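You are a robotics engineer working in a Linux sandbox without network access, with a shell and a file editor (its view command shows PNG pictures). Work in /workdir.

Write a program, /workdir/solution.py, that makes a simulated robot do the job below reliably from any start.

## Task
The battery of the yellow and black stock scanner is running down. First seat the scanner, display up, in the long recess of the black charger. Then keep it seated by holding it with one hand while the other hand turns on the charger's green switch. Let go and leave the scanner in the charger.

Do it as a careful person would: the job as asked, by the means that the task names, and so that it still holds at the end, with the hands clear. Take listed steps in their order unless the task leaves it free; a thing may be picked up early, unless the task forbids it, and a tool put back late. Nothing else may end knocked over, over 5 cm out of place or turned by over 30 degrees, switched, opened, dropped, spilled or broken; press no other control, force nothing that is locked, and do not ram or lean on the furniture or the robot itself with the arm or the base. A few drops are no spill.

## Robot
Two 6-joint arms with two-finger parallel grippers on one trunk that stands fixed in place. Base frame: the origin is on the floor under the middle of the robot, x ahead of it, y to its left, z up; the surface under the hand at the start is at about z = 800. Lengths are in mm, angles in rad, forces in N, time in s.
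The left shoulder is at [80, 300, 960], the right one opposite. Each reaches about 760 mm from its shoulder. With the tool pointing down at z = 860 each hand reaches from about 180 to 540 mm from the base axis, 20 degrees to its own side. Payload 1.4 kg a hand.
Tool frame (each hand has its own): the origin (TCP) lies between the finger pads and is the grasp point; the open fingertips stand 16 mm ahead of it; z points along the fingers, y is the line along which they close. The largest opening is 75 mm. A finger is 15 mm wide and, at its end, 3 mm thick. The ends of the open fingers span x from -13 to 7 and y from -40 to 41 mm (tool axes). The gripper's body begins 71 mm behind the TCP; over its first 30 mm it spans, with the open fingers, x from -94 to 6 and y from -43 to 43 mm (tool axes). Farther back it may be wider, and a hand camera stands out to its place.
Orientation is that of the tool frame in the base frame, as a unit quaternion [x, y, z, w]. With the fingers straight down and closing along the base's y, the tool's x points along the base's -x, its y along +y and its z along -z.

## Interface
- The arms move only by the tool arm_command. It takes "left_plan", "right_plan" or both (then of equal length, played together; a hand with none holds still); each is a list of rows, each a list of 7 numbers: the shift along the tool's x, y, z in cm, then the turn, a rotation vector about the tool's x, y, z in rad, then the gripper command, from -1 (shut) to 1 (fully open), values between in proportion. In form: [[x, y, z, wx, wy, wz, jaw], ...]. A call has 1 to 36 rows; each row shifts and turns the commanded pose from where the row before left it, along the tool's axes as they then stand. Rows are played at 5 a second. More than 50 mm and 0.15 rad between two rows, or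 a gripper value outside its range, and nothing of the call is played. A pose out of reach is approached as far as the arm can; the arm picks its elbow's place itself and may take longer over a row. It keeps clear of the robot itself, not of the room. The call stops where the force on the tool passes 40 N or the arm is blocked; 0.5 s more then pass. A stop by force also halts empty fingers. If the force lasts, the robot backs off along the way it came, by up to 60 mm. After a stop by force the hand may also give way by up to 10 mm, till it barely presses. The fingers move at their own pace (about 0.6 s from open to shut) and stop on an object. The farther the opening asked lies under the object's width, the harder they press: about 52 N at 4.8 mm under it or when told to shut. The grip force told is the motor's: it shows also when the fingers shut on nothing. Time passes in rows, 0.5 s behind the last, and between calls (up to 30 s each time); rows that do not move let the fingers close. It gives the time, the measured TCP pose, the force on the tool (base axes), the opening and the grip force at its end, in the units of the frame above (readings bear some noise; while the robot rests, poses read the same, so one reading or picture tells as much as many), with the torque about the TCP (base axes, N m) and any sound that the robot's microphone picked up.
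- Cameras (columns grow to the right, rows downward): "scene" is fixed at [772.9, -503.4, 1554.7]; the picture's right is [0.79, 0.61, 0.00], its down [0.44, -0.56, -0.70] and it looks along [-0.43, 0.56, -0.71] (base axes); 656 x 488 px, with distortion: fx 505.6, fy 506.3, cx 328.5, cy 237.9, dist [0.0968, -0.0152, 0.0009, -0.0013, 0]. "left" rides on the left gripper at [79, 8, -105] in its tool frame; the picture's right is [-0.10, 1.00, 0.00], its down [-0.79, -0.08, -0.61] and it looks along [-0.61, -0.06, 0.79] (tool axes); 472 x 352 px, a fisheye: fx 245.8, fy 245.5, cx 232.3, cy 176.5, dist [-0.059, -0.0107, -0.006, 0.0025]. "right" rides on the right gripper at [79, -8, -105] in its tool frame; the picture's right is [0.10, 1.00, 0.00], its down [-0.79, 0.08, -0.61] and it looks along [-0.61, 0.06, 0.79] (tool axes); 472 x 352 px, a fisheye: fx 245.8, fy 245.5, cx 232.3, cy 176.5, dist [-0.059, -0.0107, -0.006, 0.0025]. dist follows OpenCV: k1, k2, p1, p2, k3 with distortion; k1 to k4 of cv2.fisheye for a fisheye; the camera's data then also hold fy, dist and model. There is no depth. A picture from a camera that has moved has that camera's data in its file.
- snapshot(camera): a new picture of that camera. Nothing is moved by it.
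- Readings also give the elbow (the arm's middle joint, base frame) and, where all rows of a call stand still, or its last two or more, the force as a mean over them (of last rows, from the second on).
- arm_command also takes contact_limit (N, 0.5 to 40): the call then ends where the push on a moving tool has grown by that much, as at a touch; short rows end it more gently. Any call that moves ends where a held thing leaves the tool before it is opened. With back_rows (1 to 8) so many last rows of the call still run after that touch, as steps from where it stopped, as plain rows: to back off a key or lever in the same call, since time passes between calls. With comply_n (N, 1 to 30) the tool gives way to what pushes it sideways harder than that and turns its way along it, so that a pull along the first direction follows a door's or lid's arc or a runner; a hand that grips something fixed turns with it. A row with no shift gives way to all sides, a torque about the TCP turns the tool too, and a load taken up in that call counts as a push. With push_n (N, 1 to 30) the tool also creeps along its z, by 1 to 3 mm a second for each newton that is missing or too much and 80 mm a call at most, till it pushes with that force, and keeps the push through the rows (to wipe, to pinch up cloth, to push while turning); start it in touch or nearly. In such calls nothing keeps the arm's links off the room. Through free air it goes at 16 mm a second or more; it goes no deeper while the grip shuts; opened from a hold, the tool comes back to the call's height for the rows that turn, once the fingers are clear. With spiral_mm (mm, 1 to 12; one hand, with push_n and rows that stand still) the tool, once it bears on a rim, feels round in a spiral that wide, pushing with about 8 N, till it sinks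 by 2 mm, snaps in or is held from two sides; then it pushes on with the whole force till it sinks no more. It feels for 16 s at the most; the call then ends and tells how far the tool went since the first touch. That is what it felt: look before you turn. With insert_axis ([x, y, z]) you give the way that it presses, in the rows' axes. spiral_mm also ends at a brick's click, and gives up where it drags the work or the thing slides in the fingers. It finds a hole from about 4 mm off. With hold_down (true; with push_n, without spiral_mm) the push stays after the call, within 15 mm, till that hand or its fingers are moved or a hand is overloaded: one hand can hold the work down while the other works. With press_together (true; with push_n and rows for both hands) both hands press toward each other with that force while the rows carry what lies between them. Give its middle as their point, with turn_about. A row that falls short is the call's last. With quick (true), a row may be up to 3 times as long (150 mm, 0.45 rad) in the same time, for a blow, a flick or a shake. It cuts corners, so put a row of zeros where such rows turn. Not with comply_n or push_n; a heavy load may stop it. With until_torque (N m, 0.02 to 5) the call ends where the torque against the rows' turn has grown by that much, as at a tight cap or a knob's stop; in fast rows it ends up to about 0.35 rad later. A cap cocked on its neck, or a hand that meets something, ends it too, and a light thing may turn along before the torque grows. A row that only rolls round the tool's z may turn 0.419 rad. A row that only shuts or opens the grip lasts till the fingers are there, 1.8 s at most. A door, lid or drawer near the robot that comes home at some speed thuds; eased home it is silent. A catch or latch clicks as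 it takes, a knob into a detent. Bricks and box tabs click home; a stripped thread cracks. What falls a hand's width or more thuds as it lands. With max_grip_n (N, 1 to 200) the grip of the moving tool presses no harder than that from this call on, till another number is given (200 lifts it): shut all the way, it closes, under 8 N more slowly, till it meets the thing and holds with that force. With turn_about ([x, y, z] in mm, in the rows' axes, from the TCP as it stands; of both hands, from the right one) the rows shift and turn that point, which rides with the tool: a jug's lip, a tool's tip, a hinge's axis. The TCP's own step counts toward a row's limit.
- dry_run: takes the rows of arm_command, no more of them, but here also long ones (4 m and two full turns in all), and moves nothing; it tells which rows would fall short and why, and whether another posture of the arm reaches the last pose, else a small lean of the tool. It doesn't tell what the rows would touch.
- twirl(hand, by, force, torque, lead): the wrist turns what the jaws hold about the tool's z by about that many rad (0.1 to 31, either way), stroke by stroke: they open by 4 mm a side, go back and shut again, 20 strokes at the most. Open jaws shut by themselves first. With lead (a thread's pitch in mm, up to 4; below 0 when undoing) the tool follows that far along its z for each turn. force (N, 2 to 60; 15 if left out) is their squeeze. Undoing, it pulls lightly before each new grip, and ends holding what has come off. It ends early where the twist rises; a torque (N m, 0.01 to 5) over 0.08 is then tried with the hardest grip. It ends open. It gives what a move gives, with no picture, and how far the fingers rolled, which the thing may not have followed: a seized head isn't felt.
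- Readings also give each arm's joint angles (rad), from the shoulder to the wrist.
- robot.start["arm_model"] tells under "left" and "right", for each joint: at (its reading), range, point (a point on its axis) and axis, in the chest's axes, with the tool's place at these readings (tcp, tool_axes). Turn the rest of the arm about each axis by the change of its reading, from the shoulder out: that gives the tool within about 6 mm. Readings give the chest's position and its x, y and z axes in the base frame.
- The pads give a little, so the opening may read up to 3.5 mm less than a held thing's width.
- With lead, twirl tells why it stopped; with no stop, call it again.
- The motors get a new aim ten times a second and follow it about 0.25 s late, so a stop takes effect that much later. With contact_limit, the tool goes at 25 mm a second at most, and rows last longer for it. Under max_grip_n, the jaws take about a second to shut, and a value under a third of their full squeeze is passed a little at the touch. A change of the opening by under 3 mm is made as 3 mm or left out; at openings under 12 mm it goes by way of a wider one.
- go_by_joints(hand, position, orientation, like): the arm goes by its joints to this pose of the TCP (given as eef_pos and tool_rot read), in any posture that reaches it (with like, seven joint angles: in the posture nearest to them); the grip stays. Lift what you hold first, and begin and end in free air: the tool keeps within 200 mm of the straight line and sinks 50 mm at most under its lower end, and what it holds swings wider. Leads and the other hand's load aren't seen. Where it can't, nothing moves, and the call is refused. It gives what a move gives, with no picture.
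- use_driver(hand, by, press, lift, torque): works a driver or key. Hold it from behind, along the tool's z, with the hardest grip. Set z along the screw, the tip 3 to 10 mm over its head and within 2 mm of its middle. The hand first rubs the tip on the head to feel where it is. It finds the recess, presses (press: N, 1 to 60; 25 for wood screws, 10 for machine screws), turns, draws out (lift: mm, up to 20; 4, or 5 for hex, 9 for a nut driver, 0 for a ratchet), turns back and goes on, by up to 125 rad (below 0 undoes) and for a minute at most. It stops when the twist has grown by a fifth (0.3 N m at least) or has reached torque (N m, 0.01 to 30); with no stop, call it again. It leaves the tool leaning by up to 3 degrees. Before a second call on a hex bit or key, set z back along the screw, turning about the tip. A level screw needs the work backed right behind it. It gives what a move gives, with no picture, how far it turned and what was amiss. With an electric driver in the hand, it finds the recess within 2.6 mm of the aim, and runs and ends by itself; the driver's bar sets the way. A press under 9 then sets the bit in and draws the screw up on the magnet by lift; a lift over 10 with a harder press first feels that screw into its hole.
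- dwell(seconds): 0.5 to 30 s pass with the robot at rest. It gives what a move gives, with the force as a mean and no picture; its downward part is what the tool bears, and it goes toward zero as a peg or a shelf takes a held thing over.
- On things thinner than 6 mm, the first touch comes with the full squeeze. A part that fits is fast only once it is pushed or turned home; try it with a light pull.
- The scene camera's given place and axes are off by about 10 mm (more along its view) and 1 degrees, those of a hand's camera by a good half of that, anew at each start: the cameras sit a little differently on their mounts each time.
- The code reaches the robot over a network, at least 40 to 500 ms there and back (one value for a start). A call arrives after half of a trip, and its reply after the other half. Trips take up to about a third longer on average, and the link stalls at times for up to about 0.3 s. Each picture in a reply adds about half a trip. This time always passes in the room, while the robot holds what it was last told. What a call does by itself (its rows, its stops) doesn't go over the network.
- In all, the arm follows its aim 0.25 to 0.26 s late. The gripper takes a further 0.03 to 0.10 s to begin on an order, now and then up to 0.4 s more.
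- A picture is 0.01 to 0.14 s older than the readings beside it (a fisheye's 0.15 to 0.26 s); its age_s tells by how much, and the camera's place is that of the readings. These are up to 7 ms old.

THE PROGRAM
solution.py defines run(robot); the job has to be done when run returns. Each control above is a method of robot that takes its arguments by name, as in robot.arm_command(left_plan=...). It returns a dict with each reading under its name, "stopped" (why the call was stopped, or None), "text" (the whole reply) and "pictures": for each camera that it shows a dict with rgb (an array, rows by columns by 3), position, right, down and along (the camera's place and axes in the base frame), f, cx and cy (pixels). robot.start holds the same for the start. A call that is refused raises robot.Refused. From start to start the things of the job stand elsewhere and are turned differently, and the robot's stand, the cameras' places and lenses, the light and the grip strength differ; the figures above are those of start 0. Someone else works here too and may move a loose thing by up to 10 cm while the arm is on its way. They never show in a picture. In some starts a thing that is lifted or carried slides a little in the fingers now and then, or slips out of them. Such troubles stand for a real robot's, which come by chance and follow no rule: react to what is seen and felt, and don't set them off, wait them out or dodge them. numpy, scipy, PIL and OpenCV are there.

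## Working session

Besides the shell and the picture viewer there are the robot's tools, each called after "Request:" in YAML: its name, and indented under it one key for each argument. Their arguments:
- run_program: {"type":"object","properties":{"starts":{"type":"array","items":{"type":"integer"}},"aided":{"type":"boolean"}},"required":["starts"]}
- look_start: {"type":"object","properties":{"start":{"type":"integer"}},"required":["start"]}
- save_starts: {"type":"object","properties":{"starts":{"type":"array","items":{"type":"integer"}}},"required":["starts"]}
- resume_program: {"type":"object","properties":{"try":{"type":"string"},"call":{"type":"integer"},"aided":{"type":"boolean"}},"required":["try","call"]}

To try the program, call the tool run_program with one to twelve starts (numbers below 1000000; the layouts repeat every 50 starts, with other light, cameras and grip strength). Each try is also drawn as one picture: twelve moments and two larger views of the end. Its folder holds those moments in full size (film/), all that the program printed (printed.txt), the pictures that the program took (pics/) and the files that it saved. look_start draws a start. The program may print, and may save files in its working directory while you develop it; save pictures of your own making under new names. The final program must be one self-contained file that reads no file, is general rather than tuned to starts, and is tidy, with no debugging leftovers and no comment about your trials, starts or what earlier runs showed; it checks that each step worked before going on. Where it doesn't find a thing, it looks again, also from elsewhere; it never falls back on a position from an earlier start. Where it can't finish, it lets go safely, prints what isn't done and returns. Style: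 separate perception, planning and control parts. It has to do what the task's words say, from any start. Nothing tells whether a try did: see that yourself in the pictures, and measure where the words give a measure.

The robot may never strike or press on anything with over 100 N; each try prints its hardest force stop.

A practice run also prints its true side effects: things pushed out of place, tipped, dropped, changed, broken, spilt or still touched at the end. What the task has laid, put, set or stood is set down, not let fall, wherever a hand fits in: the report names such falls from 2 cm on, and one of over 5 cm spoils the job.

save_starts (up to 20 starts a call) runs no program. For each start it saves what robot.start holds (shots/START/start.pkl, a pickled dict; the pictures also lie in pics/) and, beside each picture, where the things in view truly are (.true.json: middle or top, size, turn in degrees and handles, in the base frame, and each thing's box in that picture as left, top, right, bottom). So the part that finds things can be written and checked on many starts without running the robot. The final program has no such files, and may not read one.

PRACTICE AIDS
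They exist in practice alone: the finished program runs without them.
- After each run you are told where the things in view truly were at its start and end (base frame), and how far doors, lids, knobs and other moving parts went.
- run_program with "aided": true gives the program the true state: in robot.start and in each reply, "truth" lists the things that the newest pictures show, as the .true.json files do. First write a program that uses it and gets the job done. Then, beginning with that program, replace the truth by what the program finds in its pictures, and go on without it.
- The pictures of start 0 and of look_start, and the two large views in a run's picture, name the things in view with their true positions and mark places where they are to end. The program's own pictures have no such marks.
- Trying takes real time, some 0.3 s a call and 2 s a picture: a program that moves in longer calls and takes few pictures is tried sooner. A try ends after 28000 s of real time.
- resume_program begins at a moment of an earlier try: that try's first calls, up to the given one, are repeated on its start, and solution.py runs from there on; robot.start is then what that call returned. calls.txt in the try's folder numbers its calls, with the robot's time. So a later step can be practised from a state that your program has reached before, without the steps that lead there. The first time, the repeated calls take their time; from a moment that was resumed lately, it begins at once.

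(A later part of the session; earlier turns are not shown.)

Request:
run_program:
  starts: [124,137,138,113,115,117,126,130,149,103]

```text
start 124: the program ran to its end; ended at 157 s after 88 calls; force stops 0; side effects: none; picture: runs/015_start124/film.png
truly, at the start (base frame, mm): stock scanner middle [395.0, 235.0, 818.0], turned -170.0 degrees; scanner cradle top [638.0, 0.0, 825.0], turned -90.0 degrees; scanner charger power switch middle [577.0, -55.0, 839.0], turned to -0.0 degrees (shut 0.0, open 56.0); stock scanner scan button middle [392.0, 250.0, 836.0], slid to -0.0 (shut 0.0, open 4.0); thickness gauge lifting knob middle [445.0, 420.0, 908.0], slid to -0.0 (shut 0.0, open 18.0); thickness gauge zero button middle [451.0, 356.0, 988.0], slid to -0.0 (shut 0.0, open 4.0); infrared thermometer middle [557.0, -182.0, 818.0], turned 90.0 degrees; thickness gauge power switch middle [497.0, 340.0, 844.0], turned to -0.0 degrees (shut 0.0, open 56.0); infrared thermometer measure button middle [572.0, -182.0, 836.0], slid to -0.0 (shut 0.0, open 4.0); marker filter middle [280.0, 586.0, 850.0], turned 90.0 degrees; mixing bench third drawer middle [375.0, -67.0, 691.0], slid to 0.0 (shut 0.0, open 330.0); marker filter middle [280.0, 672.0, 850.0], turned 90.0 degrees; marker filter middle [280.0, 715.0, 850.0], turned 90.0 degrees
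truly, at the end (base frame, mm): stock scanner middle [638.0, 0.0, 843.0], turned -89.0 degrees; scanner cradle top [638.0, 0.0, 825.0], turned -90.0 degrees; scanner charger power switch middle [593.0, -55.0, 839.0], turned to 56.0 degrees (shut 0.0, open 56.0); infrared thermometer measure button middle [572.0, -182.0, 836.0], slid to -0.0 (shut 0.0, open 4.0); infrared thermometer middle [557.0, -182.0, 818.0], turned 90.0 degrees; stock scanner scan button middle [624.0, 0.0, 861.0], slid to -0.0 (shut 0.0, open 4.0); thickness gauge zero button middle [451.0, 356.0, 988.0], slid to -0.0 (shut 0.0, open 4.0); thickness gauge power switch middle [497.0, 340.0, 844.0], turned to -0.0 degrees (shut 0.0, open 56.0); thickness gauge lifting knob middle [445.0, 420.0, 908.0], slid to -0.0 (shut 0.0, open 18.0)
truly, parts that move: scanner charger power switch turns from 0 (shut) to 56 (open) degrees: -0 at the start, -0 to 56 on the way, 56 at the end; stock scanner scan button slides from 0 (shut) to 4 (open) mm: -0 at the start, -0 to -0 on the way, -0 at the end; thickness gauge lifting knob slides from 0 (shut) to 18 (open) mm: -0 at the start, -0 to -0 on the way, -0 at the end; thickness gauge zero button slides from 0 (shut) to 4 (open) mm: -0 at the start, -0 to -0 on the way, -0 at the end; thickness gauge power switch turns from 0 (shut) to 56 (open) degrees: -0 at the start, -0 to -0 on the way, -0 at the end; infrared thermometer measure button slides from 0 (shut) to 4 (open) mm: -0 at the start, -0 to -0 on the way, -0 at the end; mixing bench third drawer slides from 0 (shut) to 330 (open) mm: 0 at the start, 0 to 0 on the way, 0 at the end
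Done: the scanner is seated and the charger is on.

start 137: the program ran to its end; ended at 203 s after 90 calls; force stops 0; side effects: none; picture: runs/015_start137/film.png
truly, at the start (base frame, mm): stock scanner middle [517.0, 200.0, 818.0], turned 163.0 degrees; scanner cradle top [638.0, 50.0, 825.0], turned -90.0 degrees; scanner charger power switch middle [577.0, -5.0, 839.0], turned to -0.0 degrees (shut 0.0, open 56.0); thickness gauge power switch middle [497.0, 390.0, 844.0], turned to -0.0 degrees (shut 0.0, open 56.0); thickness gauge zero button middle [451.0, 406.0, 988.0], slid to -0.0 (shut 0.0, open 4.0); stock scanner scan button middle [521.0, 214.0, 836.0], slid to -0.0 (shut 0.0, open 4.0); thickness gauge lifting knob middle [445.0, 470.0, 908.0], slid to -0.0 (shut 0.0, open 18.0); infrared thermometer middle [638.0, -320.0, 818.0], turned 90.0 degrees; infrared thermometer measure button middle [653.0, -320.0, 836.0], slid to -0.0 (shut 0.0, open 4.0)
truly, at the end (base frame, mm): stock scanner middle [640.0, 51.0, 843.0], turned -89.0 degrees; scanner cradle top [638.0, 50.0, 825.0], turned -90.0 degrees; scanner charger power switch middle [593.0, -5.0, 839.0], turned to 56.0 degrees (shut 0.0, open 56.0); stock scanner scan button middle [626.0, 50.0, 861.0], slid to -0.0 (shut 0.0, open 4.0); infrared thermometer measure button middle [653.0, -320.0, 836.0], slid to -0.0 (shut 0.0, open 4.0); infrared thermometer middle [638.0, -320.0, 818.0], turned 90.0 degrees; thickness gauge zero button middle [451.0, 406.0, 988.0], slid to -0.0 (shut 0.0, open 4.0); thickness gauge power switch middle [497.0, 390.0, 844.0], turned to -0.0 degrees (shut 0.0, open 56.0); thickness gauge lifting knob middle [445.0, 470.0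, 908.0], slid to -0.0 (shut 0.0, open 18.0)
truly, parts that move: scanner charger power switch turns from 0 (shut) to 56 (open) degrees: -0 at the start, -0 to 56 on the way, 56 at the end; thickness gauge power switch turns from 0 (shut) to 56 (open) degrees: -0 at the start, -0 to -0 on the way, -0 at the end; thickness gauge zero button slides from 0 (shut) to 4 (open) mm: -0 at the start, -0 to -0 on the way, -0 at the end; stock scanner scan button slides from 0 (shut) to 4 (open) mm: -0 at the start, -0 to -0 on the way, -0 at the end; thickness gauge lifting knob slides from 0 (shut) to 18 (open) mm: -0 at the start, -0 to -0 on the way, -0 at the end; infrared thermometer measure button slides from 0 (shut) to 4 (open) mm: -0 at the start, -0 to -0 on the way, -0 at the end; mixing bench third drawer slides from 0 (shut) to 330 (open) mm: 0 at the start, 0 to 0 on the way, 0 at the end
Done: the scanner is seated and the charger is on.

start 138: the program ran to its end; ended at 235 s after 107 calls; force stops 0; side effects: none; picture: runs/015_start138/film.png
truly, at the start (base frame, mm): stock scanner middle [545.0, 227.0, 818.0], turned 103.0 degrees; scanner cradle top [638.0, -50.0, 825.0], turned -90.0 degrees; scanner charger power switch middle [577.0, -105.0, 839.0], turned to -0.0 degrees (shut 0.0, open 56.0); thickness gauge lifting knob middle [445.0, 370.0, 908.0], slid to -0.0 (shut 0.0, open 18.0); infrared thermometer middle [557.0, -238.0, 818.0], turned 90.0 degrees; thickness gauge zero button middle [451.0, 306.0, 988.0], slid to -0.0 (shut 0.0, open 4.0); infrared thermometer measure button middle [572.0, -238.0, 836.0], slid to -0.0 (shut 0.0, open 4.0); thickness gauge power switch middle [497.0, 290.0, 844.0], turned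 to -0.0 degrees (shut 0.0, open 56.0); marker filter middle [280.0, 536.0, 850.0], turned 90.0 degrees; stock scanner scan button middle [559.0, 230.0, 836.0], slid to -0.0 (shut 0.0, open 4.0); mixing bench third drawer middle [375.0, -117.0, 691.0], slid to 0.0 (shut 0.0, open 330.0); marker filter middle [280.0, 579.0, 850.0], turned 90.0 degrees
truly, at the end (base frame, mm): stock scanner middle [637.0, -50.0, 843.0], turned -88.0 degrees; scanner cradle top [638.0, -50.0, 825.0], turned -90.0 degrees; scanner charger power switch middle [593.0, -105.0, 839.0], turned to 56.0 degrees (shut 0.0, open 56.0); infrared thermometer measure button middle [572.0, -238.0, 836.0], slid to -0.0 (shut 0.0, open 4.0); infrared thermometer middle [557.0, -238.0, 818.0], turned 90.0 degrees; stock scanner scan button middle [623.0, -50.0, 861.0], slid to -0.0 (shut 0.0, open 4.0); thickness gauge zero button middle [451.0, 306.0, 988.0], slid to -0.0 (shut 0.0, open 4.0); thickness gauge lifting knob middle [445.0, 370.0, 908.0], slid to -0.0 (shut 0.0, open 18.0); thickness gauge power switch middle [497.0, 290.0, 844.0], turned to -0.0 degrees (shut 0.0, open 56.0)
truly, parts that move: scanner charger power switch turns from 0 (shut) to 56 (open) degrees: -0 at the start, -0 to 56 on the way, 56 at the end; thickness gauge lifting knob slides from 0 (shut) to 18 (open) mm: -0 at the start, -0 to -0 on the way, -0 at the end; thickness gauge zero button slides from 0 (shut) to 4 (open) mm: -0 at the start, -0 to -0 on the way, -0 at the end; infrared thermometer measure button slides from 0 (shut) to 4 (open) mm: -0 at the start, -0 to -0 on the way, -0 at the end; thickness gauge power switch turns from 0 (shut) to 56 (open) degrees: -0 at the start, -0 to -0 on the way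, -0 at the end; stock scanner scan button slides from 0 (shut) to 4 (open) mm: -0 at the start, -0 to -0 on the way, -0 at the end; mixing bench third drawer slides from 0 (shut) to 330 (open) mm: 0 at the start, 0 to 0 on the way, 0 at the end
TROUBLE ('the left hand was stopped: stopped in row 12 (left hand): the held thing left th
Done: the scanner is seated and the charger is on.

start 113: the program ran to its end; ended at 195 s after 113 calls; force stops 0; side effects: none; picture: runs/015_start113/film.png
truly, at the start (base frame, mm): stock scanner middle [322.0, 123.0, 818.0], turned 17.0 degrees; scanner cradle top [638.0, -100.0, 825.0], turned -90.0 degrees; scanner charger power switch middle [577.0, -155.0, 839.0], turned to -0.0 degrees (shut 0.0, open 56.0); thickness gauge lifting knob middle [445.0, 320.0, 908.0], slid to -0.0 (shut 0.0, open 18.0); marker filter middle [280.0, 486.0, 850.0], turned 90.0 degrees; stock scanner scan button middle [326.0, 109.0, 836.0], slid to -0.0 (shut 0.0, open 4.0); thickness gauge power switch middle [497.0, 240.0, 844.0], turned to -0.0 degrees (shut 0.0, open 56.0); infrared thermometer middle [523.0, -470.0, 818.0], turned 90.0 degrees; infrared thermometer measure button middle [538.0, -470.0, 836.0], slid to -0.0 (shut 0.0, open 4.0); marker filter middle [280.0, 529.0, 850.0], turned 90.0 degrees; mixing bench third drawer middle [375.0, -167.0, 691.0], slid to 0.0 (shut 0.0, open 330.0); marker filter middle [280.0, 572.0, 850.0], turned 90.0 degrees; ink bottle middle [645.0, 560.0, 854.0], turned -99.0 degrees
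truly, at the end (base frame, mm): stock scanner middle [637.0, -100.0, 843.0], turned -91.0 degrees; scanner cradle top [638.0, -100.0, 825.0], turned -90.0 degrees; scanner charger power switch middle [593.0, -155.0, 839.0], turned to 56.0 degrees (shut 0.0, open 56.0); stock scanner scan button middle [623.0, -100.0, 861.0], slid to -0.0 (shut 0.0, open 4.0); thickness gauge lifting knob middle [445.0, 320.0, 908.0], slid to -0.0 (shut 0.0, open 18.0); infrared thermometer measure button middle [538.0, -470.0, 836.0], slid to -0.0 (shut 0.0, open 4.0); thickness gauge power switch middle [497.0, 240.0, 844.0], turned to -0.0 degrees (shut 0.0, open 56.0); infrared thermometer middle [523.0, -470.0, 818.0], turned 90.0 degrees; marker filter middle [280.0, 486.0, 850.0], turned 90.0 degrees; marker filter middle [280.0, 529.0, 850.0], turned 90.0 degrees
truly, parts that move: scanner charger power switch turns from 0 (shut) to 56 (open) degrees: -0 at the start, -0 to 56 on the way, 56 at the end; thickness gauge lifting knob slides from 0 (shut) to 18 (open) mm: -0 at the start, -0 to -0 on the way, -0 at the end; stock scanner scan button slides from 0 (shut) to 4 (open) mm: -0 at the start, -0 to -0 on the way, -0 at the end; thickness gauge power switch turns from 0 (shut) to 56 (open) degrees: -0 at the start, -0 to -0 on the way, -0 at the end; infrared thermometer measure button slides from 0 (shut) to 4 (open) mm: -0 at the start, -0 to -0 on the way, -0 at the end; mixing bench third drawer slides from 0 (shut) to 330 (open) mm: 0 at the start, 0 to 0 on the way, 0 at the end; thickness gauge zero button slides from 0 (shut) to 4 (open) mm: -0 at the start, -0 to -0 on the way, -0 at the end
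Done: the scanner is seated and the charger is on.

start 115: the program ran to its end; ended at 158 s after 88 calls; force stops 0; side effects: none; picture: runs/015_start115/film.png
truly, at the start (base frame, mm): stock scanner middle [335.0, 112.0, 818.0], turned -49.0 degrees; scanner cradle top [638.0, -100.0, 825.0], turned -90.0 degrees; scanner charger power switch middle [577.0, -155.0, 839.0], turned to -0.0 degrees (shut 0.0, open 56.0); thickness gauge lifting knob middle [445.0, 320.0, 908.0], slid to -0.0 (shut 0.0, open 18.0); thickness gauge zero button middle [451.0, 256.0, 988.0], slid to -0.0 (shut 0.0, open 4.0); marker filter middle [280.0, 486.0, 850.0], turned 90.0 degrees; stock scanner scan button middle [324.0, 103.0, 836.0], slid to -0.0 (shut 0.0, open 4.0); infrared thermometer middle [510.0, -470.0, 818.0], turned 90.0 degrees; thickness gauge power switch middle [497.0, 240.0, 844.0], turned to -0.0 degrees (shut 0.0, open 56.0); infrared thermometer measure button middle [525.0, -470.0, 836.0], slid to -0.0 (shut 0.0, open 4.0); marker filter middle [280.0, 529.0, 850.0], turned 90.0 degrees; mixing bench third drawer middle [375.0, -167.0, 691.0], slid to 0.0 (shut 0.0, open 330.0); marker filter middle [280.0, 572.0, 850.0], turned 90.0 degrees; marker filter middle [280.0, 615.0, 850.0], turned 90.0 degrees; ink bottle middle [645.0, 560.0, 854.0], turned -99.0 degrees; mixing bench second drawer middle [375.0, 700.0, 691.0], slid to 0.0 (shut 0.0, open 330.0)
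truly, at the end (base frame, mm): stock scanner middle [638.0, -100.0, 843.0], turned -90.0 degrees; scanner cradle top [638.0, -100.0, 825.0], turned -90.0 degrees; scanner charger power switch middle [593.0, -155.0, 839.0], turned to 56.0 degrees (shut 0.0, open 56.0); thickness gauge zero button middle [451.0, 256.0, 988.0], slid to -0.0 (shut 0.0, open 4.0); stock scanner scan button middle [624.0, -100.0, 861.0], slid to -0.0 (shut 0.0, open 4.0); thickness gauge lifting knob middle [445.0, 320.0, 908.0], slid to -0.0 (shut 0.0, open 18.0); thickness gauge power switch middle [497.0, 240.0, 844.0], turned to -0.0 degrees (shut 0.0, open 56.0); mixing bench third drawer middle [375.0, -167.0, 691.0], slid to 0.0 (shut 0.0, open 330.0); marker filter middle [280.0, 486.0, 850.0], turned 90.0 degrees; marker filter middle [280.0, 529.0, 850.0], turned 90.0 degrees
truly, parts that move: scanner charger power switch turns from 0 (shut) to 56 (open) degrees: -0 at the start, -0 to 56 on the way, 56 at the end; thickness gauge lifting knob slides from 0 (shut) to 18 (open) mm: -0 at the start, -0 to -0 on the way, -0 at the end; thickness gauge zero button slides from 0 (shut) to 4 (open) mm: -0 at the start, -0 to -0 on the way, -0 at the end; stock scanner scan button slides from 0 (shut) to 4 (open) mm: -0 at the start, -0 to -0 on the way, -0 at the end; thickness gauge power switch turns from 0 (shut) to 56 (open) degrees: -0 at the start, -0 to -0 on the way, -0 at the end; infrared thermometer measure button slides from 0 (shut) to 4 (open) mm: -0 at the start, -0 to -0 on the way, -0 at the end; mixing bench third drawer slides from 0 (shut) to 330 (open) mm: 0 at the start, 0 to 0 on the way, 0 at the end; mixing bench second drawer slides from 0 (shut) to 330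 (open) mm: 0 at the start, 0 to 0 on the way, 0 at the end
Done: the scanner is seated and the charger is on.

start 117: the program ran to its end; ended at 248 s after 135 calls; force stops 0; side effects: none; picture: runs/015_start117/film.png
truly, at the start (base frame, mm): stock scanner middle [359.0, 161.0, 818.0], turned 82.0 degrees; scanner cradle top [688.0, -50.0, 825.0], turned -90.0 degrees; scanner charger power switch middle [627.0, -105.0, 839.0], turned to -0.0 degrees (shut 0.0, open 56.0); stock scanner scan button middle [374.0, 159.0, 836.0], slid to -0.0 (shut 0.0, open 4.0); thickness gauge lifting knob middle [495.0, 370.0, 908.0], slid to -0.0 (shut 0.0, open 18.0); thickness gauge zero button middle [501.0, 306.0, 988.0], slid to -0.0 (shut 0.0, open 4.0); infrared thermometer middle [607.0, -378.0, 818.0], turned 90.0 degrees; marker filter middle [330.0, 536.0, 850.0], turned 90.0 degrees; infrared thermometer measure button middle [622.0, -378.0, 836.0], slid to -0.0 (shut 0.0, open 4.0); thickness gauge power switch middle [547.0, 290.0, 844.0], turned to -0.0 degrees (shut 0.0, open 56.0); mixing bench third drawer middle [425.0, -117.0, 691.0], slid to 0.0 (shut 0.0, open 330.0); marker filter middle [330.0, 579.0, 850.0], turned 90.0 degrees; marker filter middle [330.0, 622.0, 850.0], turned 90.0 degrees; marker filter middle [330.0, 665.0, 850.0], turned 90.0 degrees
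truly, at the end (base frame, mm): stock scanner middle [689.0, -49.0, 843.0], turned -89.0 degrees; scanner cradle top [688.0, -50.0, 825.0], turned -90.0 degrees; scanner charger power switch middle [643.0, -105.0, 839.0], turned to 56.0 degrees (shut 0.0, open 56.0); stock scanner scan button middle [674.0, -50.0, 861.0], slid to -0.0 (shut 0.0, open 4.0); infrared thermometer measure button middle [622.0, -378.0, 836.0], slid to -0.0 (shut 0.0, open 4.0); infrared thermometer middle [607.0, -378.0, 818.0], turned 90.0 degrees; thickness gauge zero button middle [501.0, 306.0, 988.0], slid to -0.0 (shut 0.0, open 4.0); thickness gauge lifting knob middle [495.0, 370.0, 908.0], slid to -0.0 (shut 0.0, open 18.0); thickness gauge power switch middle [547.0, 290.0, 844.0], turned to -0.0 degrees (shut 0.0, open 56.0); mixing bench third drawer middle [425.0, -117.0, 691.0], slid to 0.0 (shut 0.0, open 330.0)
truly, parts that move: scanner charger power switch turns from 0 (shut) to 56 (open) degrees: -0 at the start, -0 to 56 on the way, 56 at the end; stock scanner scan button slides from 0 (shut) to 4 (open) mm: -0 at the start, -0 to -0 on the way, -0 at the end; thickness gauge lifting knob slides from 0 (shut) to 18 (open) mm: -0 at the start, -0 to -0 on the way, -0 at the end; thickness gauge zero button slides from 0 (shut) to 4 (open) mm: -0 at the start, -0 to -0 on the way, -0 at the end; infrared thermometer measure button slides from 0 (shut) to 4 (open) mm: -0 at the start, -0 to -0 on the way, -0 at the end; thickness gauge power switch turns from 0 (shut) to 56 (open) degrees: -0 at the start, -0 to -0 on the way, -0 at the end; mixing bench third drawer slides from 0 (shut) to 330 (open) mm: 0 at the start, 0 to 0 on the way, 0 at the end
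TROUBLE ('the scanner has moved',)
TROUBLE ('the left hand was stopped: stopped in row 6 (left hand): the held thing left the
Done: the scanner is seated and the charger is on.

start 126: the program ran to its end; ended at 1000 s after 589 calls; force stops 0; side effects: none; picture: runs/015_start126/film.png
truly, at the start (base frame, mm): stock scanner middle [293.0, 163.0, 818.0], turned -26.0 degrees; scanner cradle top [638.0, -100.0, 825.0], turned -90.0 degrees; scanner charger power switch middle [577.0, -155.0, 839.0], turned to -0.0 degrees (shut 0.0, open 56.0); thickness gauge lifting knob middle [445.0, 320.0, 908.0], slid to -0.0 (shut 0.0, open 18.0); stock scanner scan button middle [286.0, 150.0, 836.0], slid to -0.0 (shut 0.0, open 4.0); infrared thermometer middle [557.0, -346.0, 818.0], turned 90.0 degrees; infrared thermometer measure button middle [572.0, -346.0, 836.0], slid to -0.0 (shut 0.0, open 4.0); marker filter middle [280.0, 486.0, 850.0], turned 90.0 degrees; thickness gauge power switch middle [497.0, 240.0, 844.0], turned to -0.0 degrees (shut 0.0, open 56.0); marker filter middle [280.0, 529.0, 850.0], turned 90.0 degrees; mixing bench third drawer middle [375.0, -167.0, 691.0], slid to 0.0 (shut 0.0, open 330.0); marker filter middle [280.0, 572.0, 850.0], turned 90.0 degrees; ink bottle middle [645.0, 560.0, 854.0], turned -99.0 degrees
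truly, at the end (base frame, mm): stock scanner middle [635.0, -97.0, 843.0], turned -91.0 degrees; scanner cradle top [638.0, -100.0, 825.0], turned -90.0 degrees; scanner charger power switch middle [593.0, -155.0, 839.0], turned to 56.0 degrees (shut 0.0, open 56.0); stock scanner scan button middle [620.0, -97.0, 861.0], slid to -0.0 (shut 0.0, open 4.0); infrared thermometer measure button middle [572.0, -346.0, 836.0], slid to -0.0 (shut 0.0, open 4.0); infrared thermometer middle [557.0, -346.0, 818.0], turned 90.0 degrees; thickness gauge power switch middle [497.0, 240.0, 844.0], turned to -0.0 degrees (shut 0.0, open 56.0); thickness gauge lifting knob middle [445.0, 320.0, 908.0], slid to -0.0 (shut 0.0, open 18.0)
truly, parts that move: scanner charger power switch turns from 0 (shut) to 56 (open) degrees: -0 at the start, -0 to 56 on the way, 56 at the end; thickness gauge lifting knob slides from 0 (shut) to 18 (open) mm: -0 at the start, -0 to -0 on the way, -0 at the end; stock scanner scan button slides from 0 (shut) to 4 (open) mm: -0 at the start, -0 to -0 on the way, -0 at the end; infrared thermometer measure button slides from 0 (shut) to 4 (open) mm: -0 at the start, -0 to -0 on the way, -0 at the end; thickness gauge power switch turns from 0 (shut) to 56 (open) degrees: -0 at the start, -0 to -0 on the way, -0 at the end; mixing bench third drawer slides from 0 (shut) to 330 (open) mm: 0 at the start, 0 to 0 on the way, 0 at the end; thickness gauge zero button slides from 0 (shut) to 4 (open) mm: -0 at the start, -0 to -0 on the way, -0 at the end
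TROUBLE ('the switch does not go over',)
TROUBLE ('the switch does not go over',)
TROUBLE ('the switch does not go over',)
TROUBLE ('the switch does not go over',)
TROUBLE ('the switch does not go over',)
TROUBLE ('the hand finds no way to the scanner',)
TROUBLE ('the switch does not go over',)
TROUBLE ('the hand finds no way to the scanner',)
TROUBLE ('the hand finds no way to the scanner',)
TROUBLE ('the hand finds no way to the scanner',)
TROUBLE ('the hand finds no way to the scanner',)
TROUBLE ('the hand finds no way to the scanner',)
TROUBLE ('the hand finds no way to the scanner',)
TROUBLE ('the hand finds no way to the scanner',)
Not done: switching on, because the hand finds no way to the scanner.

start 130: the program ran to its end; ended at 179 s after 114 calls; force stops 0; side effects: none; picture: runs/015_start130/film.png
truly, at the start (base frame, mm): stock scanner middle [369.0, 62.0, 818.0], turned -98.0 degrees; scanner cradle top [688.0, -50.0, 825.0], turned -90.0 degrees; scanner charger power switch middle [627.0, -105.0, 839.0], turned to -0.0 degrees (shut 0.0, open 56.0); thickness gauge lifting knob middle [495.0, 370.0, 908.0], slid to -0.0 (shut 0.0, open 18.0); infrared thermometer middle [607.0, -285.0, 818.0], turned 90.0 degrees; thickness gauge zero button middle [501.0, 306.0, 988.0], slid to -0.0 (shut 0.0, open 4.0); infrared thermometer measure button middle [622.0, -285.0, 836.0], slid to -0.0 (shut 0.0, open 4.0); marker filter middle [330.0, 536.0, 850.0], turned 90.0 degrees; thickness gauge power switch middle [547.0, 290.0, 844.0], turned to -0.0 degrees (shut 0.0, open 56.0); stock scanner scan button middle [354.0, 64.0, 836.0], slid to -0.0 (shut 0.0, open 4.0); mixing bench third drawer middle [425.0, -117.0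, 691.0], slid to 0.0 (shut 0.0, open 330.0); marker filter middle [330.0, 579.0, 850.0], turned 90.0 degrees; marker filter middle [330.0, 622.0, 850.0], turned 90.0 degrees; marker filter middle [330.0, 665.0, 850.0], turned 90.0 degrees
truly, at the end (base frame, mm): stock scanner middle [690.0, -49.0, 843.0], turned -90.0 degrees; scanner cradle top [688.0, -50.0, 825.0], turned -90.0 degrees; scanner charger power switch middle [643.0, -105.0, 839.0], turned to 56.0 degrees (shut 0.0, open 56.0); infrared thermometer measure button middle [622.0, -285.0, 836.0], slid to -0.0 (shut 0.0, open 4.0); infrared thermometer middle [607.0, -285.0, 818.0], turned 90.0 degrees; stock scanner scan button middle [675.0, -49.0, 861.0], slid to -0.0 (shut 0.0, open 4.0); thickness gauge zero button middle [501.0, 306.0, 988.0], slid to -0.0 (shut 0.0, open 4.0); thickness gauge lifting knob middle [495.0, 370.0, 908.0], slid to -0.0 (shut 0.0, open 18.0); thickness gauge power switch middle [547.0, 290.0, 844.0], turned to -0.0 degrees (shut 0.0, open 56.0); mixing bench third drawer middle [425.0, -117.0, 691.0], slid to 0.0 (shut 0.0, open 330.0); marker filter middle [330.0, 536.0, 850.0], turned 90.0 degrees
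truly, parts that move: scanner charger power switch turns from 0 (shut) to 56 (open) degrees: -0 at the start, -0 to 56 on the way, 56 at the end; thickness gauge lifting knob slides from 0 (shut) to 18 (open) mm: -0 at the start, -0 to -0 on the way, -0 at the end; thickness gauge zero button slides from 0 (shut) to 4 (open) mm: -0 at the start, -0 to -0 on the way, -0 at the end; infrared thermometer measure button slides from 0 (shut) to 4 (open) mm: -0 at the start, -0 to -0 on the way, -0 at the end; thickness gauge power switch turns from 0 (shut) to 56 (open) degrees: -0 at the start, -0 to -0 on the way, -0 at the end; stock scanner scan button slides from 0 (shut) to 4 (open) mm: -0 at the start, -0 to -0 on the way, -0 at the end; mixing bench third drawer slides from 0 (shut) to 330 (open) mm: 0 at the start, 0 to 0 on the way, 0 at the end
Done: the scanner is seated and the charger is on.

start 149: the program ran to its end; ended at 358 s after 182 calls; force stops 0; side effects: none; picture: runs/015_start149/film.png
truly, at the start (base frame, mm): stock scanner middle [265.0, 140.0, 818.0], turned 155.0 degrees; scanner cradle top [638.0, -100.0, 825.0], turned -90.0 degrees; scanner charger power switch middle [577.0, -155.0, 839.0], turned to -0.0 degrees (shut 0.0, open 56.0); thickness gauge lifting knob middle [445.0, 320.0, 908.0], slid to -0.0 (shut 0.0, open 18.0); stock scanner scan button middle [271.0, 153.0, 836.0], slid to -0.0 (shut 0.0, open 4.0); infrared thermometer measure button middle [441.0, -470.0, 836.0], slid to -0.0 (shut 0.0, open 4.0); infrared thermometer middle [426.0, -470.0, 818.0], turned 90.0 degrees; marker filter middle [280.0, 486.0, 850.0], turned 90.0 degrees; thickness gauge power switch middle [497.0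, 240.0, 844.0], turned to -0.0 degrees (shut 0.0, open 56.0); marker filter middle [280.0, 529.0, 850.0], turned 90.0 degrees; mixing bench third drawer middle [375.0, -167.0, 691.0], slid to 0.0 (shut 0.0, open 330.0); marker filter middle [280.0, 572.0, 850.0], turned 90.0 degrees; ink bottle middle [645.0, 560.0, 854.0], turned -99.0 degrees; mixing bench second drawer middle [375.0, 700.0, 691.0], slid to 0.0 (shut 0.0, open 330.0)
truly, at the end (base frame, mm): stock scanner middle [639.0, -99.0, 843.0], turned -90.0 degrees; scanner cradle top [638.0, -100.0, 825.0], turned -90.0 degrees; scanner charger power switch middle [593.0, -155.0, 839.0], turned to 56.0 degrees (shut 0.0, open 56.0); thickness gauge zero button middle [451.0, 256.0, 988.0], slid to -0.0 (shut 0.0, open 4.0); stock scanner scan button middle [624.0, -99.0, 861.0], slid to -0.0 (shut 0.0, open 4.0); thickness gauge lifting knob middle [445.0, 320.0, 908.0], slid to -0.0 (shut 0.0, open 18.0); thickness gauge power switch middle [497.0, 240.0, 844.0], turned to -0.0 degrees (shut 0.0, open 56.0); infrared thermometer middle [426.0, -470.0, 818.0], turned 90.0 degrees; mixing bench third drawer middle [375.0, -167.0, 691.0], slid to 0.0 (shut 0.0, open 330.0)
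truly, parts that move: scanner charger power switch turns from 0 (shut) to 56 (open) degrees: -0 at the start, -0 to 56 on the way, 56 at the end; thickness gauge lifting knob slides from 0 (shut) to 18 (open) mm: -0 at the start, -0 to -0 on the way, -0 at the end; stock scanner scan button slides from 0 (shut) to 4 (open) mm: -0 at the start, -0 to -0 on the way, -0 at the end; infrared thermometer measure button slides from 0 (shut) to 4 (open) mm: -0 at the start, -0 to -0 on the way, -0 at the end; thickness gauge power switch turns from 0 (shut) to 56 (open) degrees: -0 at the start, -0 to -0 on the way, -0 at the end; mixing bench third drawer slides from 0 (shut) to 330 (open) mm: 0 at the start, 0 to 0 on the way, 0 at the end; mixing bench second drawer slides from 0 (shut) to 330 (open) mm: 0 at the start, 0 to 0 on the way, 0 at the end; thickness gauge zero button slides from 0 (shut) to 4 (open) mm: -0 at the start, -0 to -0 on the way, -0 at the end
TROUBLE ('the scanner has moved',)
TROUBLE ('the left hand was stopped: stopped in row 7 (left hand): the held thing left the
TROUBLE ('the left hand was stopped: stopped in row 8 (left hand): the held thing left the
TROUBLE ('the left hand was stopped: stopped in row 7 (left hand): the held thing left the
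Done: the scanner is seated and the charger is on.

start 103: the program ran to its end; ended at 191 s after 109 calls; force stops 0; side effects: none; picture: runs/015_start103/film.png
truly, at the start (base frame, mm): stock scanner middle [305.0, 197.0, 818.0], turned 140.0 degrees; scanner cradle top [638.0, 50.0, 825.0], turned -90.0 degrees; scanner charger power switch middle [577.0, -5.0, 839.0], turned to -0.0 degrees (shut 0.0, open 56.0); infrared thermometer middle [489.0, -320.0, 818.0], turned 90.0 degrees; infrared thermometer measure button middle [504.0, -320.0, 836.0], slid to -0.0 (shut 0.0, open 4.0); stock scanner scan button middle [314.0, 208.0, 836.0], slid to -0.0 (shut 0.0, open 4.0); thickness gauge zero button middle [451.0, 406.0, 988.0], slid to -0.0 (shut 0.0, open 4.0); thickness gauge lifting knob middle [445.0, 470.0, 908.0], slid to -0.0 (shut 0.0, open 18.0); marker filter middle [280.0, 636.0, 850.0], turned 90.0 degrees; marker filter middle [280.0, 679.0, 850.0], turned 90.0 degrees; marker filter middle [280.0, 722.0, 850.0], turned 90.0 degrees
truly, at the end (base frame, mm): stock scanner middle [638.0, 51.0, 843.0], turned -90.0 degrees; scanner cradle top [638.0, 50.0, 825.0], turned -90.0 degrees; scanner charger power switch middle [593.0, -5.0, 839.0], turned to 56.0 degrees (shut 0.0, open 56.0); stock scanner scan button middle [623.0, 51.0, 861.0], slid to -0.0 (shut 0.0, open 4.0); infrared thermometer measure button middle [504.0, -320.0, 836.0], slid to -0.0 (shut 0.0, open 4.0); infrared thermometer middle [489.0, -320.0, 818.0], turned 90.0 degrees; thickness gauge zero button middle [451.0, 406.0, 988.0], slid to -0.0 (shut 0.0, open 4.0); thickness gauge power switch middle [497.0, 390.0, 844.0], turned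 to -0.0 degrees (shut 0.0, open 56.0); mixing bench third drawer middle [375.0, -17.0, 691.0], slid to 0.0 (shut 0.0, open 330.0); thickness gauge lifting knob middle [445.0, 470.0, 908.0], slid to -0.0 (shut 0.0, open 18.0)
truly, parts that move: scanner charger power switch turns from 0 (shut) to 56 (open) degrees: -0 at the start, -0 to 56 on the way, 56 at the end; infrared thermometer measure button slides from 0 (shut) to 4 (open) mm: -0 at the start, -0 to -0 on the way, -0 at the end; stock scanner scan button slides from 0 (shut) to 4 (open) mm: -0 at the start, -0 to -0 on the way, -0 at the end; thickness gauge zero button slides from 0 (shut) to 4 (open) mm: -0 at the start, -0 to -0 on the way, -0 at the end; thickness gauge lifting knob slides from 0 (shut) to 18 (open) mm: -0 at the start, -0 to -0 on the way, -0 at the end; thickness gauge power switch turns from 0 (shut) to 56 (open) degrees: -0 at the start, -0 to -0 on the way, -0 at the end; mixing bench third drawer slides from 0 (shut) to 330 (open) mm: 0 at the start, 0 to 0 on the way, 0 at the end
TROUBLE ('the left hand was stopped: stopped in row 5 (left hand): the held thing left the
Done: the scanner is seated and the charger is on.
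```

```bash
cd /workdir/dev; wc -l src/*.py; cat src/e_control.py
```

```text
  246 src/a_geometry.py
  249 src/b_perception.py
   99 src/c_sight.py
  272 src/d_planning.py
  458 src/e_control.py
 1324 total
# ======================================================================================
# Control
# ======================================================================================

# A force that the hand exerts (N, base axes) at a point (tool frame).
Load = namedtuple('Load', 'force point')
NO_LOAD = Load((0, 0, 0), (0, 0, 0))
SCANNER_WEIGHT, SCANNER_MIDDLE = 2.0, (15, 0, 17)


class Hand:
    """One arm with its gripper. Poses are true poses: the known error of the readings is taken out.

    The joints are soft, so their aim is set ahead of the wanted angles: by what the load bends them,
    by what friction holds them back (the drag), and by the rest that the readings have shown (the strain).
    """

    STIFFNESS = 1000 * np.array([80, 80, 80, 10, 10, 10])

    def __init__(self, robot, readings, name):
        self.robot, self.readings, self.name = robot, readings, name
        self.side = 1 if name == 'left' else -1
        self.linkage = Linkage(readings, name)
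        self.jaw, self.heard_click = 1.0, False
        self.aim, self.load, self.drag, self.strain = self.reading, NO_LOAD, np.zeros(6), np.zeros(6)
        self.error = np.zeros(6)  # in axes that swing with the shoulder
        self.spread = doubt(6, 6, 3.5, 3.5)
        self.mount = true_mount(readings['pictures'][name], self.reading, self.side, self.opening)

    @property
    def reading(self):
        rotation = Rotation.from_quat(self.readings[f'{self.name}_tool_rot'])
        return pose(rotation.as_matrix(), self.readings[f'{self.name}_eef_pos'])

    @property
    def pose(self):
        return nudge(self.reading, self._offset(self.reading))

    @property
    def joints(self):
        return np.array(self.readings[f'{self.name}_joint angles'])[Linkage.JOINTS]

    @property
    def opening(self):
        return max(0, round(self.readings[f'{self.name}_opening']))

    @property
    def parts(self):
        return hand_parts(self.side, self.opening)

    def bodies(self):
        rods = [Part(np.vstack([a + radius * BALL, b + radius * BALL]))
                for a, b, radius in self.linkage.links(self.joints)]
        return [Body(self.parts, self.pose), Body(rods, np.eye(4))]

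    def _swing(self, T):
        return np.kron(np.eye(2), turn('z', bearing(T[:3, 3] - self.linkage.points[0]))[:3, :3])

    def _stretch(self, T):
        return max(norm((T[:3, 3] - self.linkage.points[0])[:2]) - 330, 0)

    def _offset(self, T):
        """The step from the reading to the true pose near T. The arm droops as it stretches out."""
        return self._swing(T) @ (self.error + (0, 0, -0.04 * self._stretch(T), 0, 0, 0))

    def _limit_drag(self, drag, T):
        most = 0.001 * np.array([2.5, 8 + self._stretch(T) / 35, 7, 5, 5, 4])
        return np.clip(drag, -most, most)

    def reading_at(self, T):
        return nudge(T, -self._offset(T))

    def reaches(self, T, spare=1):
        return self.linkage.solve(self.reading_at(T), spare=spare) is not None

    def seen_at(self, T):
        self.error = self.error + self._swing(T).T @ gap(T, self.pose)
        self.spread = doubt(6, 6, 1.5, 1.5)

    def _angles(self, T, near):
        """The joint angles at which the readings would give T."""
        joints = self.linkage.solve(T, near, spare=0)
        if joints is None:
            raise Trouble(f'a pose is out of reach of the {self.name} hand')
        return joints

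    def _bend(self, joints, load):
        return self.linkage.torques(joints, load) / self.STIFFNESS

    def _play(self, aims):
        """Pass through the aims, one a row; returns why the arm was stopped, or None."""
        for first in range(0, len(aims), 36):
            batch = aims[first:first + 36]
            steps = [gap(inv(a) @ b, np.eye(4)) for a, b in zip([self.aim] + batch, batch)]
            plan = [[*map(float, step / (10, 10, 10, 1, 1, 1)), self.jaw] for step in steps]
            try:
                reply = self.robot.arm_command(**{f'{self.name}_plan': plan})
            except self.robot.Refused as refusal:
                return f'refused: {refusal}'
            self.readings.update(reply)
            self.heard_click = 'click' in str(reply.get('heard'))
            fell_short = any('out of reach' in key for key in reply)
            if reply['stopped'] or fell_short:
                self.aim = self.reading
                return reply['stopped'] or 'out of reach'
            self.aim = batch[-1]
        return None

    def _path(self, stops, pace):
        """Readings and joint angles along straight lines through the poses, easing in and out of each."""
        here = self.reading
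        joints = self._angles(here, self.joints)
        for stop in stops:
            start, whole = here, gap(self.reading_at(stop), here)
            swing = np.abs(self._angles(self.reading_at(stop), joints) - joints).max()
            count = max(int(np.ceil(1.5 * max(norm(whole[:3]), 220 * norm(whole[3:]), 150 * swing) / pace)), 1)
            for share in np.linspace(0, 1, count + 1)[1:]:
                here = nudge(start, whole * share ** 2 * (3 - 2 * share))
                joints = self._angles(here, joints)
                yield here, joints

    def move(self, stops, pace=22, load=None, slack=False):
        """Go through the poses at up to `pace` mm a row; returns why the arm was stopped, or None.

        On the way the hand takes up the new `load`, and with `slack` it gives up its strain.
        """
        load, before = load or self.load, self._angles(self.reading, self.joints)
        strain = self._angles(self.aim, before) - before - self._bend(before, self.load) - self.drag
        path, aims, last, drag = list(self._path(stops, pace)), [self.aim], before, self.drag
        for k, (T, joints) in enumerate(path, 1):
            share = k / len(path)
            drag, last = self._limit_drag(drag + 4 * (joints - last), T), joints
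            lead = (drag + (1 - share) * self._bend(joints, self.load) + share * self._bend(joints, load)
                    + strain * (1 - share * slack))
            ahead = gap(self.linkage.forward(joints + lead)[0], self.linkage.forward(joints)[0])
            aims += line(aims[-1], nudge(T, ahead), max(1.5 * pace, 12), 8)
        stopped = self._play(aims[1:] + aims[-1:] * 2)
        overrun = self._angles(self.reading, self.joints) - last
        self.load, self.drag = load, self._limit_drag(drag - overrun, self.reading)
        return stopped

    def go(self, stops, pace=22, within=None, load=None, slack=False):
        """Move and, if asked, make up for what is missing till the hand is within so many mm."""
        stopped = self.move(stops, pace, load, slack)
        for _ in range(0 if within is None else 3):
            if stopped or is_near(self.pose, stops[-1], within):
                break
            stopped = self.move(stops[-1:], pace)
        if stopped:
            raise Trouble(f'the {self.name} hand was stopped: {stopped}')

    def exert(self, load):
        self.go([self.pose], 6, load=load, slack=True)

    def set_fingers(self, opening):
        self.jaw = opening / 37.5 - 1
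        self._play([self.aim] * 3)


class Job:
    """The steps of the job."""

    VANTAGES = [shift(330, 130, 1020) @ pointing(-25, 35), shift(330, 160, 1030) @ pointing(30, 36),
                shift(280, 70, 980) @ pointing(-20, 18), shift(400, 60, 1000) @ pointing(-10, 35),
                shift(280, 220, 980) @ pointing(20, 18)]

    def __init__(self, robot):
        readings = dict(robot.start)
        self.left, self.right = Hand(robot, readings, 'left'), Hand(robot, readings, 'right')
        self.sight = Sight(robot, {'left': self.left, 'right': self.right})
        self.things = self.sight.things
        self.held = None  # the scanner's pose in the left tool's frame while it is gripped
        self.seated = self.switched = False

    def planner(self, hand):
        other = self.right if hand is self.left else self.left
        carrying = hand is self.left and self.held is not None
        bodies = [body for name, body in self.things.items() if not (carrying and name == 'scanner')]
        return Planner(hand, bodies + other.bodies(), hand.opening, self.held if carrying else None, spare=0.5)

    def travel(self, hand, goals):
        """Take an empty hand to the first of the goals to which there is a free way; returns whether there is."""
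        planner = self.planner(hand)
        way = next(filter(None, (planner.route(hand.pose, goal) for goal in goals if hand.reaches(goal))), None)
        if way and apart(way[-1], hand.pose)[0] > 20:
            hand.go(way, slack=True)
        return bool(way)

    # Looking

    def tour(self):
        """Take the left hand to one vantage after another, pausing at each."""
        return (vantage for vantage in self.VANTAGES if self.travel(self.left, [vantage, raised(vantage, 40)]))

    def survey(self):
        """Find the charger, then the gauge."""
        self.left.go([shift(-20, -40, 60) @ self.left.pose])
        for _ in self.tour():
            if 'charger' not in self.things:
                self.sight.locate('scene', 'charger')
                seen = self.things.pop('charger', None)
                guesses = [Body(seen.parts, seen.T, doubt(20, 0, 0, 0.7))] if seen else []
                if self.sight.locate('left', 'charger', guesses):
                    self.things['charger'].spread = KNOWN
            elif self.sight.locate('left', 'gauge') or self.sight.locate('scene', 'gauge'):
                self.things['gauge'].spread = doubt(3, 0, 0, 1)
                break
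        if 'charger' not in self.things:
            raise Trouble('the charger was not found')

    def watch(self):
        """Bring the right hand to where its camera sees the charger and the bench before it."""
        charger = self.things['charger'].T
        if not self.travel(self.right, [charger @ shift(x, -160, 170) @ pointing(heading, 42)
                                        for x, heading in ((-85, 75), (-110, 68), (-130, 65), (-160, 55))]):
            raise Trouble('the right hand finds no place to watch from')

    def look_for_scanner(self, camera):
        guesses = []
        if 'scanner' in self.things:
            last = self.things['scanner'].T
            guesses = [resting('scanner', last, self.things)]
            if guesses[0].spread is LOOSE:
                guesses.insert(0, Body(SCANNER.parts, last, LOOSE))
        return self.sight.locate(camera, 'scanner', guesses)

    def find_scanner(self, cameras):
        for _ in itertools.chain([None], self.tour()):
            if any(self.look_for_scanner(camera) for camera in cameras):
                self.seated = is_seated(self.things)
                return
        raise Trouble('the scanner was not found')

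    def track(self):
        """Measure how the scanner lies in the fingers; returns whether it was seen.

        Where the left camera sees the charger, that fixes the pads, and the scanner can only have slid along them.
        """
        self.things['scanner'] = Body(SCANNER.parts, self.left.pose @ self.held, LOOSE)
        if self.sight.locate('left', 'charger', [self.things['charger']], False):
            self.things['scanner'] = between_pads(self.left.pose, self.held)
        guesses = [self.things['scanner']]
        seen = any(self.sight.locate(camera, 'scanner', guesses, False) for camera in ('right', 'left', 'scene'))
        self.held = inv(self.left.pose) @ self.things['scanner'].T
        self.seated = seen and is_seated(self.things)
        return seen

    def read_lever(self):
        """The lever's lean as a camera sees it, or None."""
        charger = self.things['charger'].T
        for camera in ('right', 'scene', 'left'):
            view = self.sight.locate(camera, 'charger', [Body(charger_parts(None), charger)], False)
            angle = view and lever_angle(view, charger)
            if angle is not None:
                self.things['charger'].parts = charger_parts(np.sign(angle) * LEVER_THROW)
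                return angle
        self.things['charger'].parts = CHARGER.parts
        return None

    # The left hand

    def bearing_up(self, newtons):
        """The load with which the hand pulls the held scanner up or, below zero, pushes it down."""
        return Load((0, 0, newtons), apply(self.held, SCANNER_MIDDLE))

    def close_on(self, width):
        self.left.set_fingers(0)
        if not -3.5 < self.left.opening - width < 7:
            raise Trouble('the fingers did not close on the scanner')
        self.held = inv(self.left.pose) @ self.things['scanner'].T

    def grasp(self, move):
        """Come down on the scanner in stages, looking before each, and grip it."""
        self.left.set_fingers(move.opening)
        self.left.go(move.way_there, slack=True)
        planned = self.things['scanner'].T
        for height, within in ((HOVER, 4), (36, 3), (0, 2)):
            if not any(self.look_for_scanner(camera) for camera in ('left', 'right')):
                raise Trouble('the scanner is no longer under the hand')
            far, turned = apart(self.things['scanner'].T, planned)
            if far > 20 or turned > 10:
                raise Trouble('the scanner has moved')
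            self.left.go([backed(self.things['scanner'].T @ move.grip, height)], 10, within)
        self.close_on(move.width)

    def lift(self):
        self.seated = False
        scanner = self.things['scanner'].T
        height = over(scanner)[2, 3] - scanner[2, 3] if is_over_charger(self.things) else CARRY
        self.left.go([raised(self.left.pose, height)], 8, 6, self.bearing_up(SCANNER_WEIGHT))
        self.track()

    def carry(self, goals, within):
        """Take the scanner, without lifting it any higher, to the first goal with a free way; returns that."""
        planner = self.planner(self.left)
        for margin, goal in itertools.product((15, 8, 3), goals):
            way = planner.route(self.left.pose, goal @ inv(self.held), True, margin)
            if way:
                self.left.go(way, 16, within)
                return goal
        raise Trouble('there is no free way for the scanner')

    def set_down(self, goal):
        """Lower the scanner till it touches, then let its support take the weight."""
        self.left.go([goal @ inv(self.held)], 6)
        self.left.go([goal @ inv(self.held)], 6, load=self.bearing_up(-0.5))

    def press_home(self):
        """Slide the scanner toward its seat under a light push till it has sunk in."""
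        seat = seat_of(self.things['charger'].T)
        for _ in range(4):
            if not self.track() or self.seated:
                return
            miss = gap(seat, self.things['scanner'].T)
            goal = nudge(self.things['scanner'].T, miss * (1.5, 1.5, 0.5, 0.5, 0.5, 1))
            self.left.go([goal @ inv(self.held)], 4, load=self.bearing_up(-1))

    def open_fingers(self):
        """Take the push off the scanner and open just enough to free it."""
        if self.held is not None:
            self.left.exert(NO_LOAD)
            self.things['scanner'].T, self.held = self.left.pose @ self.held, None
        self.left.set_fingers(min(max(self.left.opening + 13, 48), 75))

    def withdraw(self):
        goals = [backed(self.left.pose, height) for height in range(HOVER + 10, 0, -5)]
        goal = next((goal for goal in goals if self.left.reaches(goal, spare=0.6)), self.left.pose)
        self.left.go([goal], 12, load=NO_LOAD, slack=True)

    def hover(self, goal, across, passes):
        """Bring the scanner, by sight, within so many mm of the goal; the height matters less."""
        for count in range(passes):
            within = np.array([across, across, 7]) * (1 + 0.2 * count)
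            self.carry([goal], within)
            if self.track() and is_near(self.things['scanner'].T, goal, within):
                return
        raise Trouble('the scanner cannot be brought over the recess')

    def insert(self):
        """Lay the scanner in the recess or, if the hand does not reach that with its grip, half way in."""
        charger = self.things['charger'].T
        if not is_over_charger(self.things):
            self.hover(gate_of(charger), 7, 4)
        berths = berths_of(charger)
        berth = next((berth for berth in berths if elbow_bend(self.left, berth, inv(self.held)) > 0.5), None)
        if berth is None:
            raise Trouble('the recess is out of reach with this grip')
        self.hover(over(berth), 2.5, 7)
        self.set_down(berth)
        if berth is berths[0]:
            self.press_home()

    def seat_scanner(self):
        """Bring the scanner into the recess, if need be by way of other places, and hold it down there."""
        for _ in range(5):
            self.find_scanner(('left', 'right', 'scene'))
            if self.seated and self.switched:
                return
            move = plan_move(self.left, self.right.bodies(), self.things)
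            self.grasp(move)
            if move.places:
                self.lift()
                self.set_down(raised(self.carry([raised(place, CARRY) for place in move.places], 7), -CARRY))
            elif not is_seated(self.things):
                self.lift()
                self.insert()
            self.open_fingers()  # so that it settles flat
            if not move.places and self.look_for_scanner('right') and is_seated(self.things):
                self.close_on(move.width)
                self.left.exert(self.bearing_up(-2))
                return
            self.withdraw()
        raise Trouble('the scanner does not go into the recess')

    # The right hand

    def push_lever(self):
        """Push the lever over with the shut fingertips; returns whether it clicked."""
        pivot = self.things['charger'].T @ shift(*LEVER_PIVOT)
        attitude = pointing(50, 50) @ turn('z', 90) @ shift(4.8, -2.9, -16)

        def tip_at(x, y=0, z=0):
            return pivot @ shift(x, 4 + y, 18 + z) @ attitude

        self.right.set_fingers(0)
        if not self.travel(self.right, [tip_at(-45, -25, 25)]):
            raise Trouble('the right hand finds no way to the switch')
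        for stop in (tip_at(-35, -5, 5), tip_at(-26), tip_at(-26)):
            self.sight.locate('right', 'charger', [self.things['charger']], False)
            self.right.go([stop], 10, within=1.5)
        clicked = False
        for _ in range(10):
            tip = (inv(pivot) @ self.right.pose @ inv(attitude))[0, 3]
            if tip > 0 or clicked or self.right.move([tip_at(min(tip + 12, 5))], 4):
                break
            clicked = self.right.heard_click
        self.right.go([self.right.pose @ shift(z=-4)], 8, slack=True)
        self.right.go([self.right.pose @ shift(z=-46)], 8)
        return clicked

    def switch_on(self):
        for _ in range(3):
            if not (self.track() and self.seated):
                raise Trouble('the held scanner is not seated')
            clicked = self.push_lever()
            self.watch()
            angle = self.read_lever()
            self.switched = clicked if angle is None else angle > LEVER_THROW / 2
            if self.switched:
                return
        raise Trouble('the switch does not go over')

    # The whole job

    def let_go(self):
        """Free the left hand, after lowering onto what is below any scanner that it still holds."""
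        if self.held is not None and self.left.opening > HANDLE_WIDTH / 2:
            planner, start = self.planner(self.left), self.left.pose
            depth = next((d for d in range(0, 100, 2) if planner.check(raised(start, -d))[1] < 1), 0)
            if depth:
                self.left.move([raised(start, -depth)], 5)
        self.open_fingers()
        if self.left.pose[2, 3] < BENCH + 2 * HOVER - 30:
            self.withdraw()

    def attempt(self):
        self.watch()
        self.seat_scanner()
        if not self.switched:
            self.switch_on()
        self.let_go()
        self.travel(self.left, self.VANTAGES)
        self.find_scanner(('right', 'left', 'scene'))
        if not self.seated:
            raise Trouble('the scanner has left its seat')

    def work(self):
        """Do the job. After a mishap, let go and go on from how the things then lie."""
        self.survey()
        for left_over in reversed(range(14)):
            try:
                return self.attempt()
            except Trouble:
                self.let_go()
                if not left_over:
                    raise


def run(robot):
    job = Job(robot)
    try:
        job.work()
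    except Trouble as trouble:
        undone = [step for step, done in (('seating the scanner', job.seated), ('switching on', job.switched))
                  if not done]
        print(f'Not done: {" and ".join(undone) or "the last check"}, because {trouble}.')
    else:
        print('Done: the scanner is seated and the charger is on.')
```

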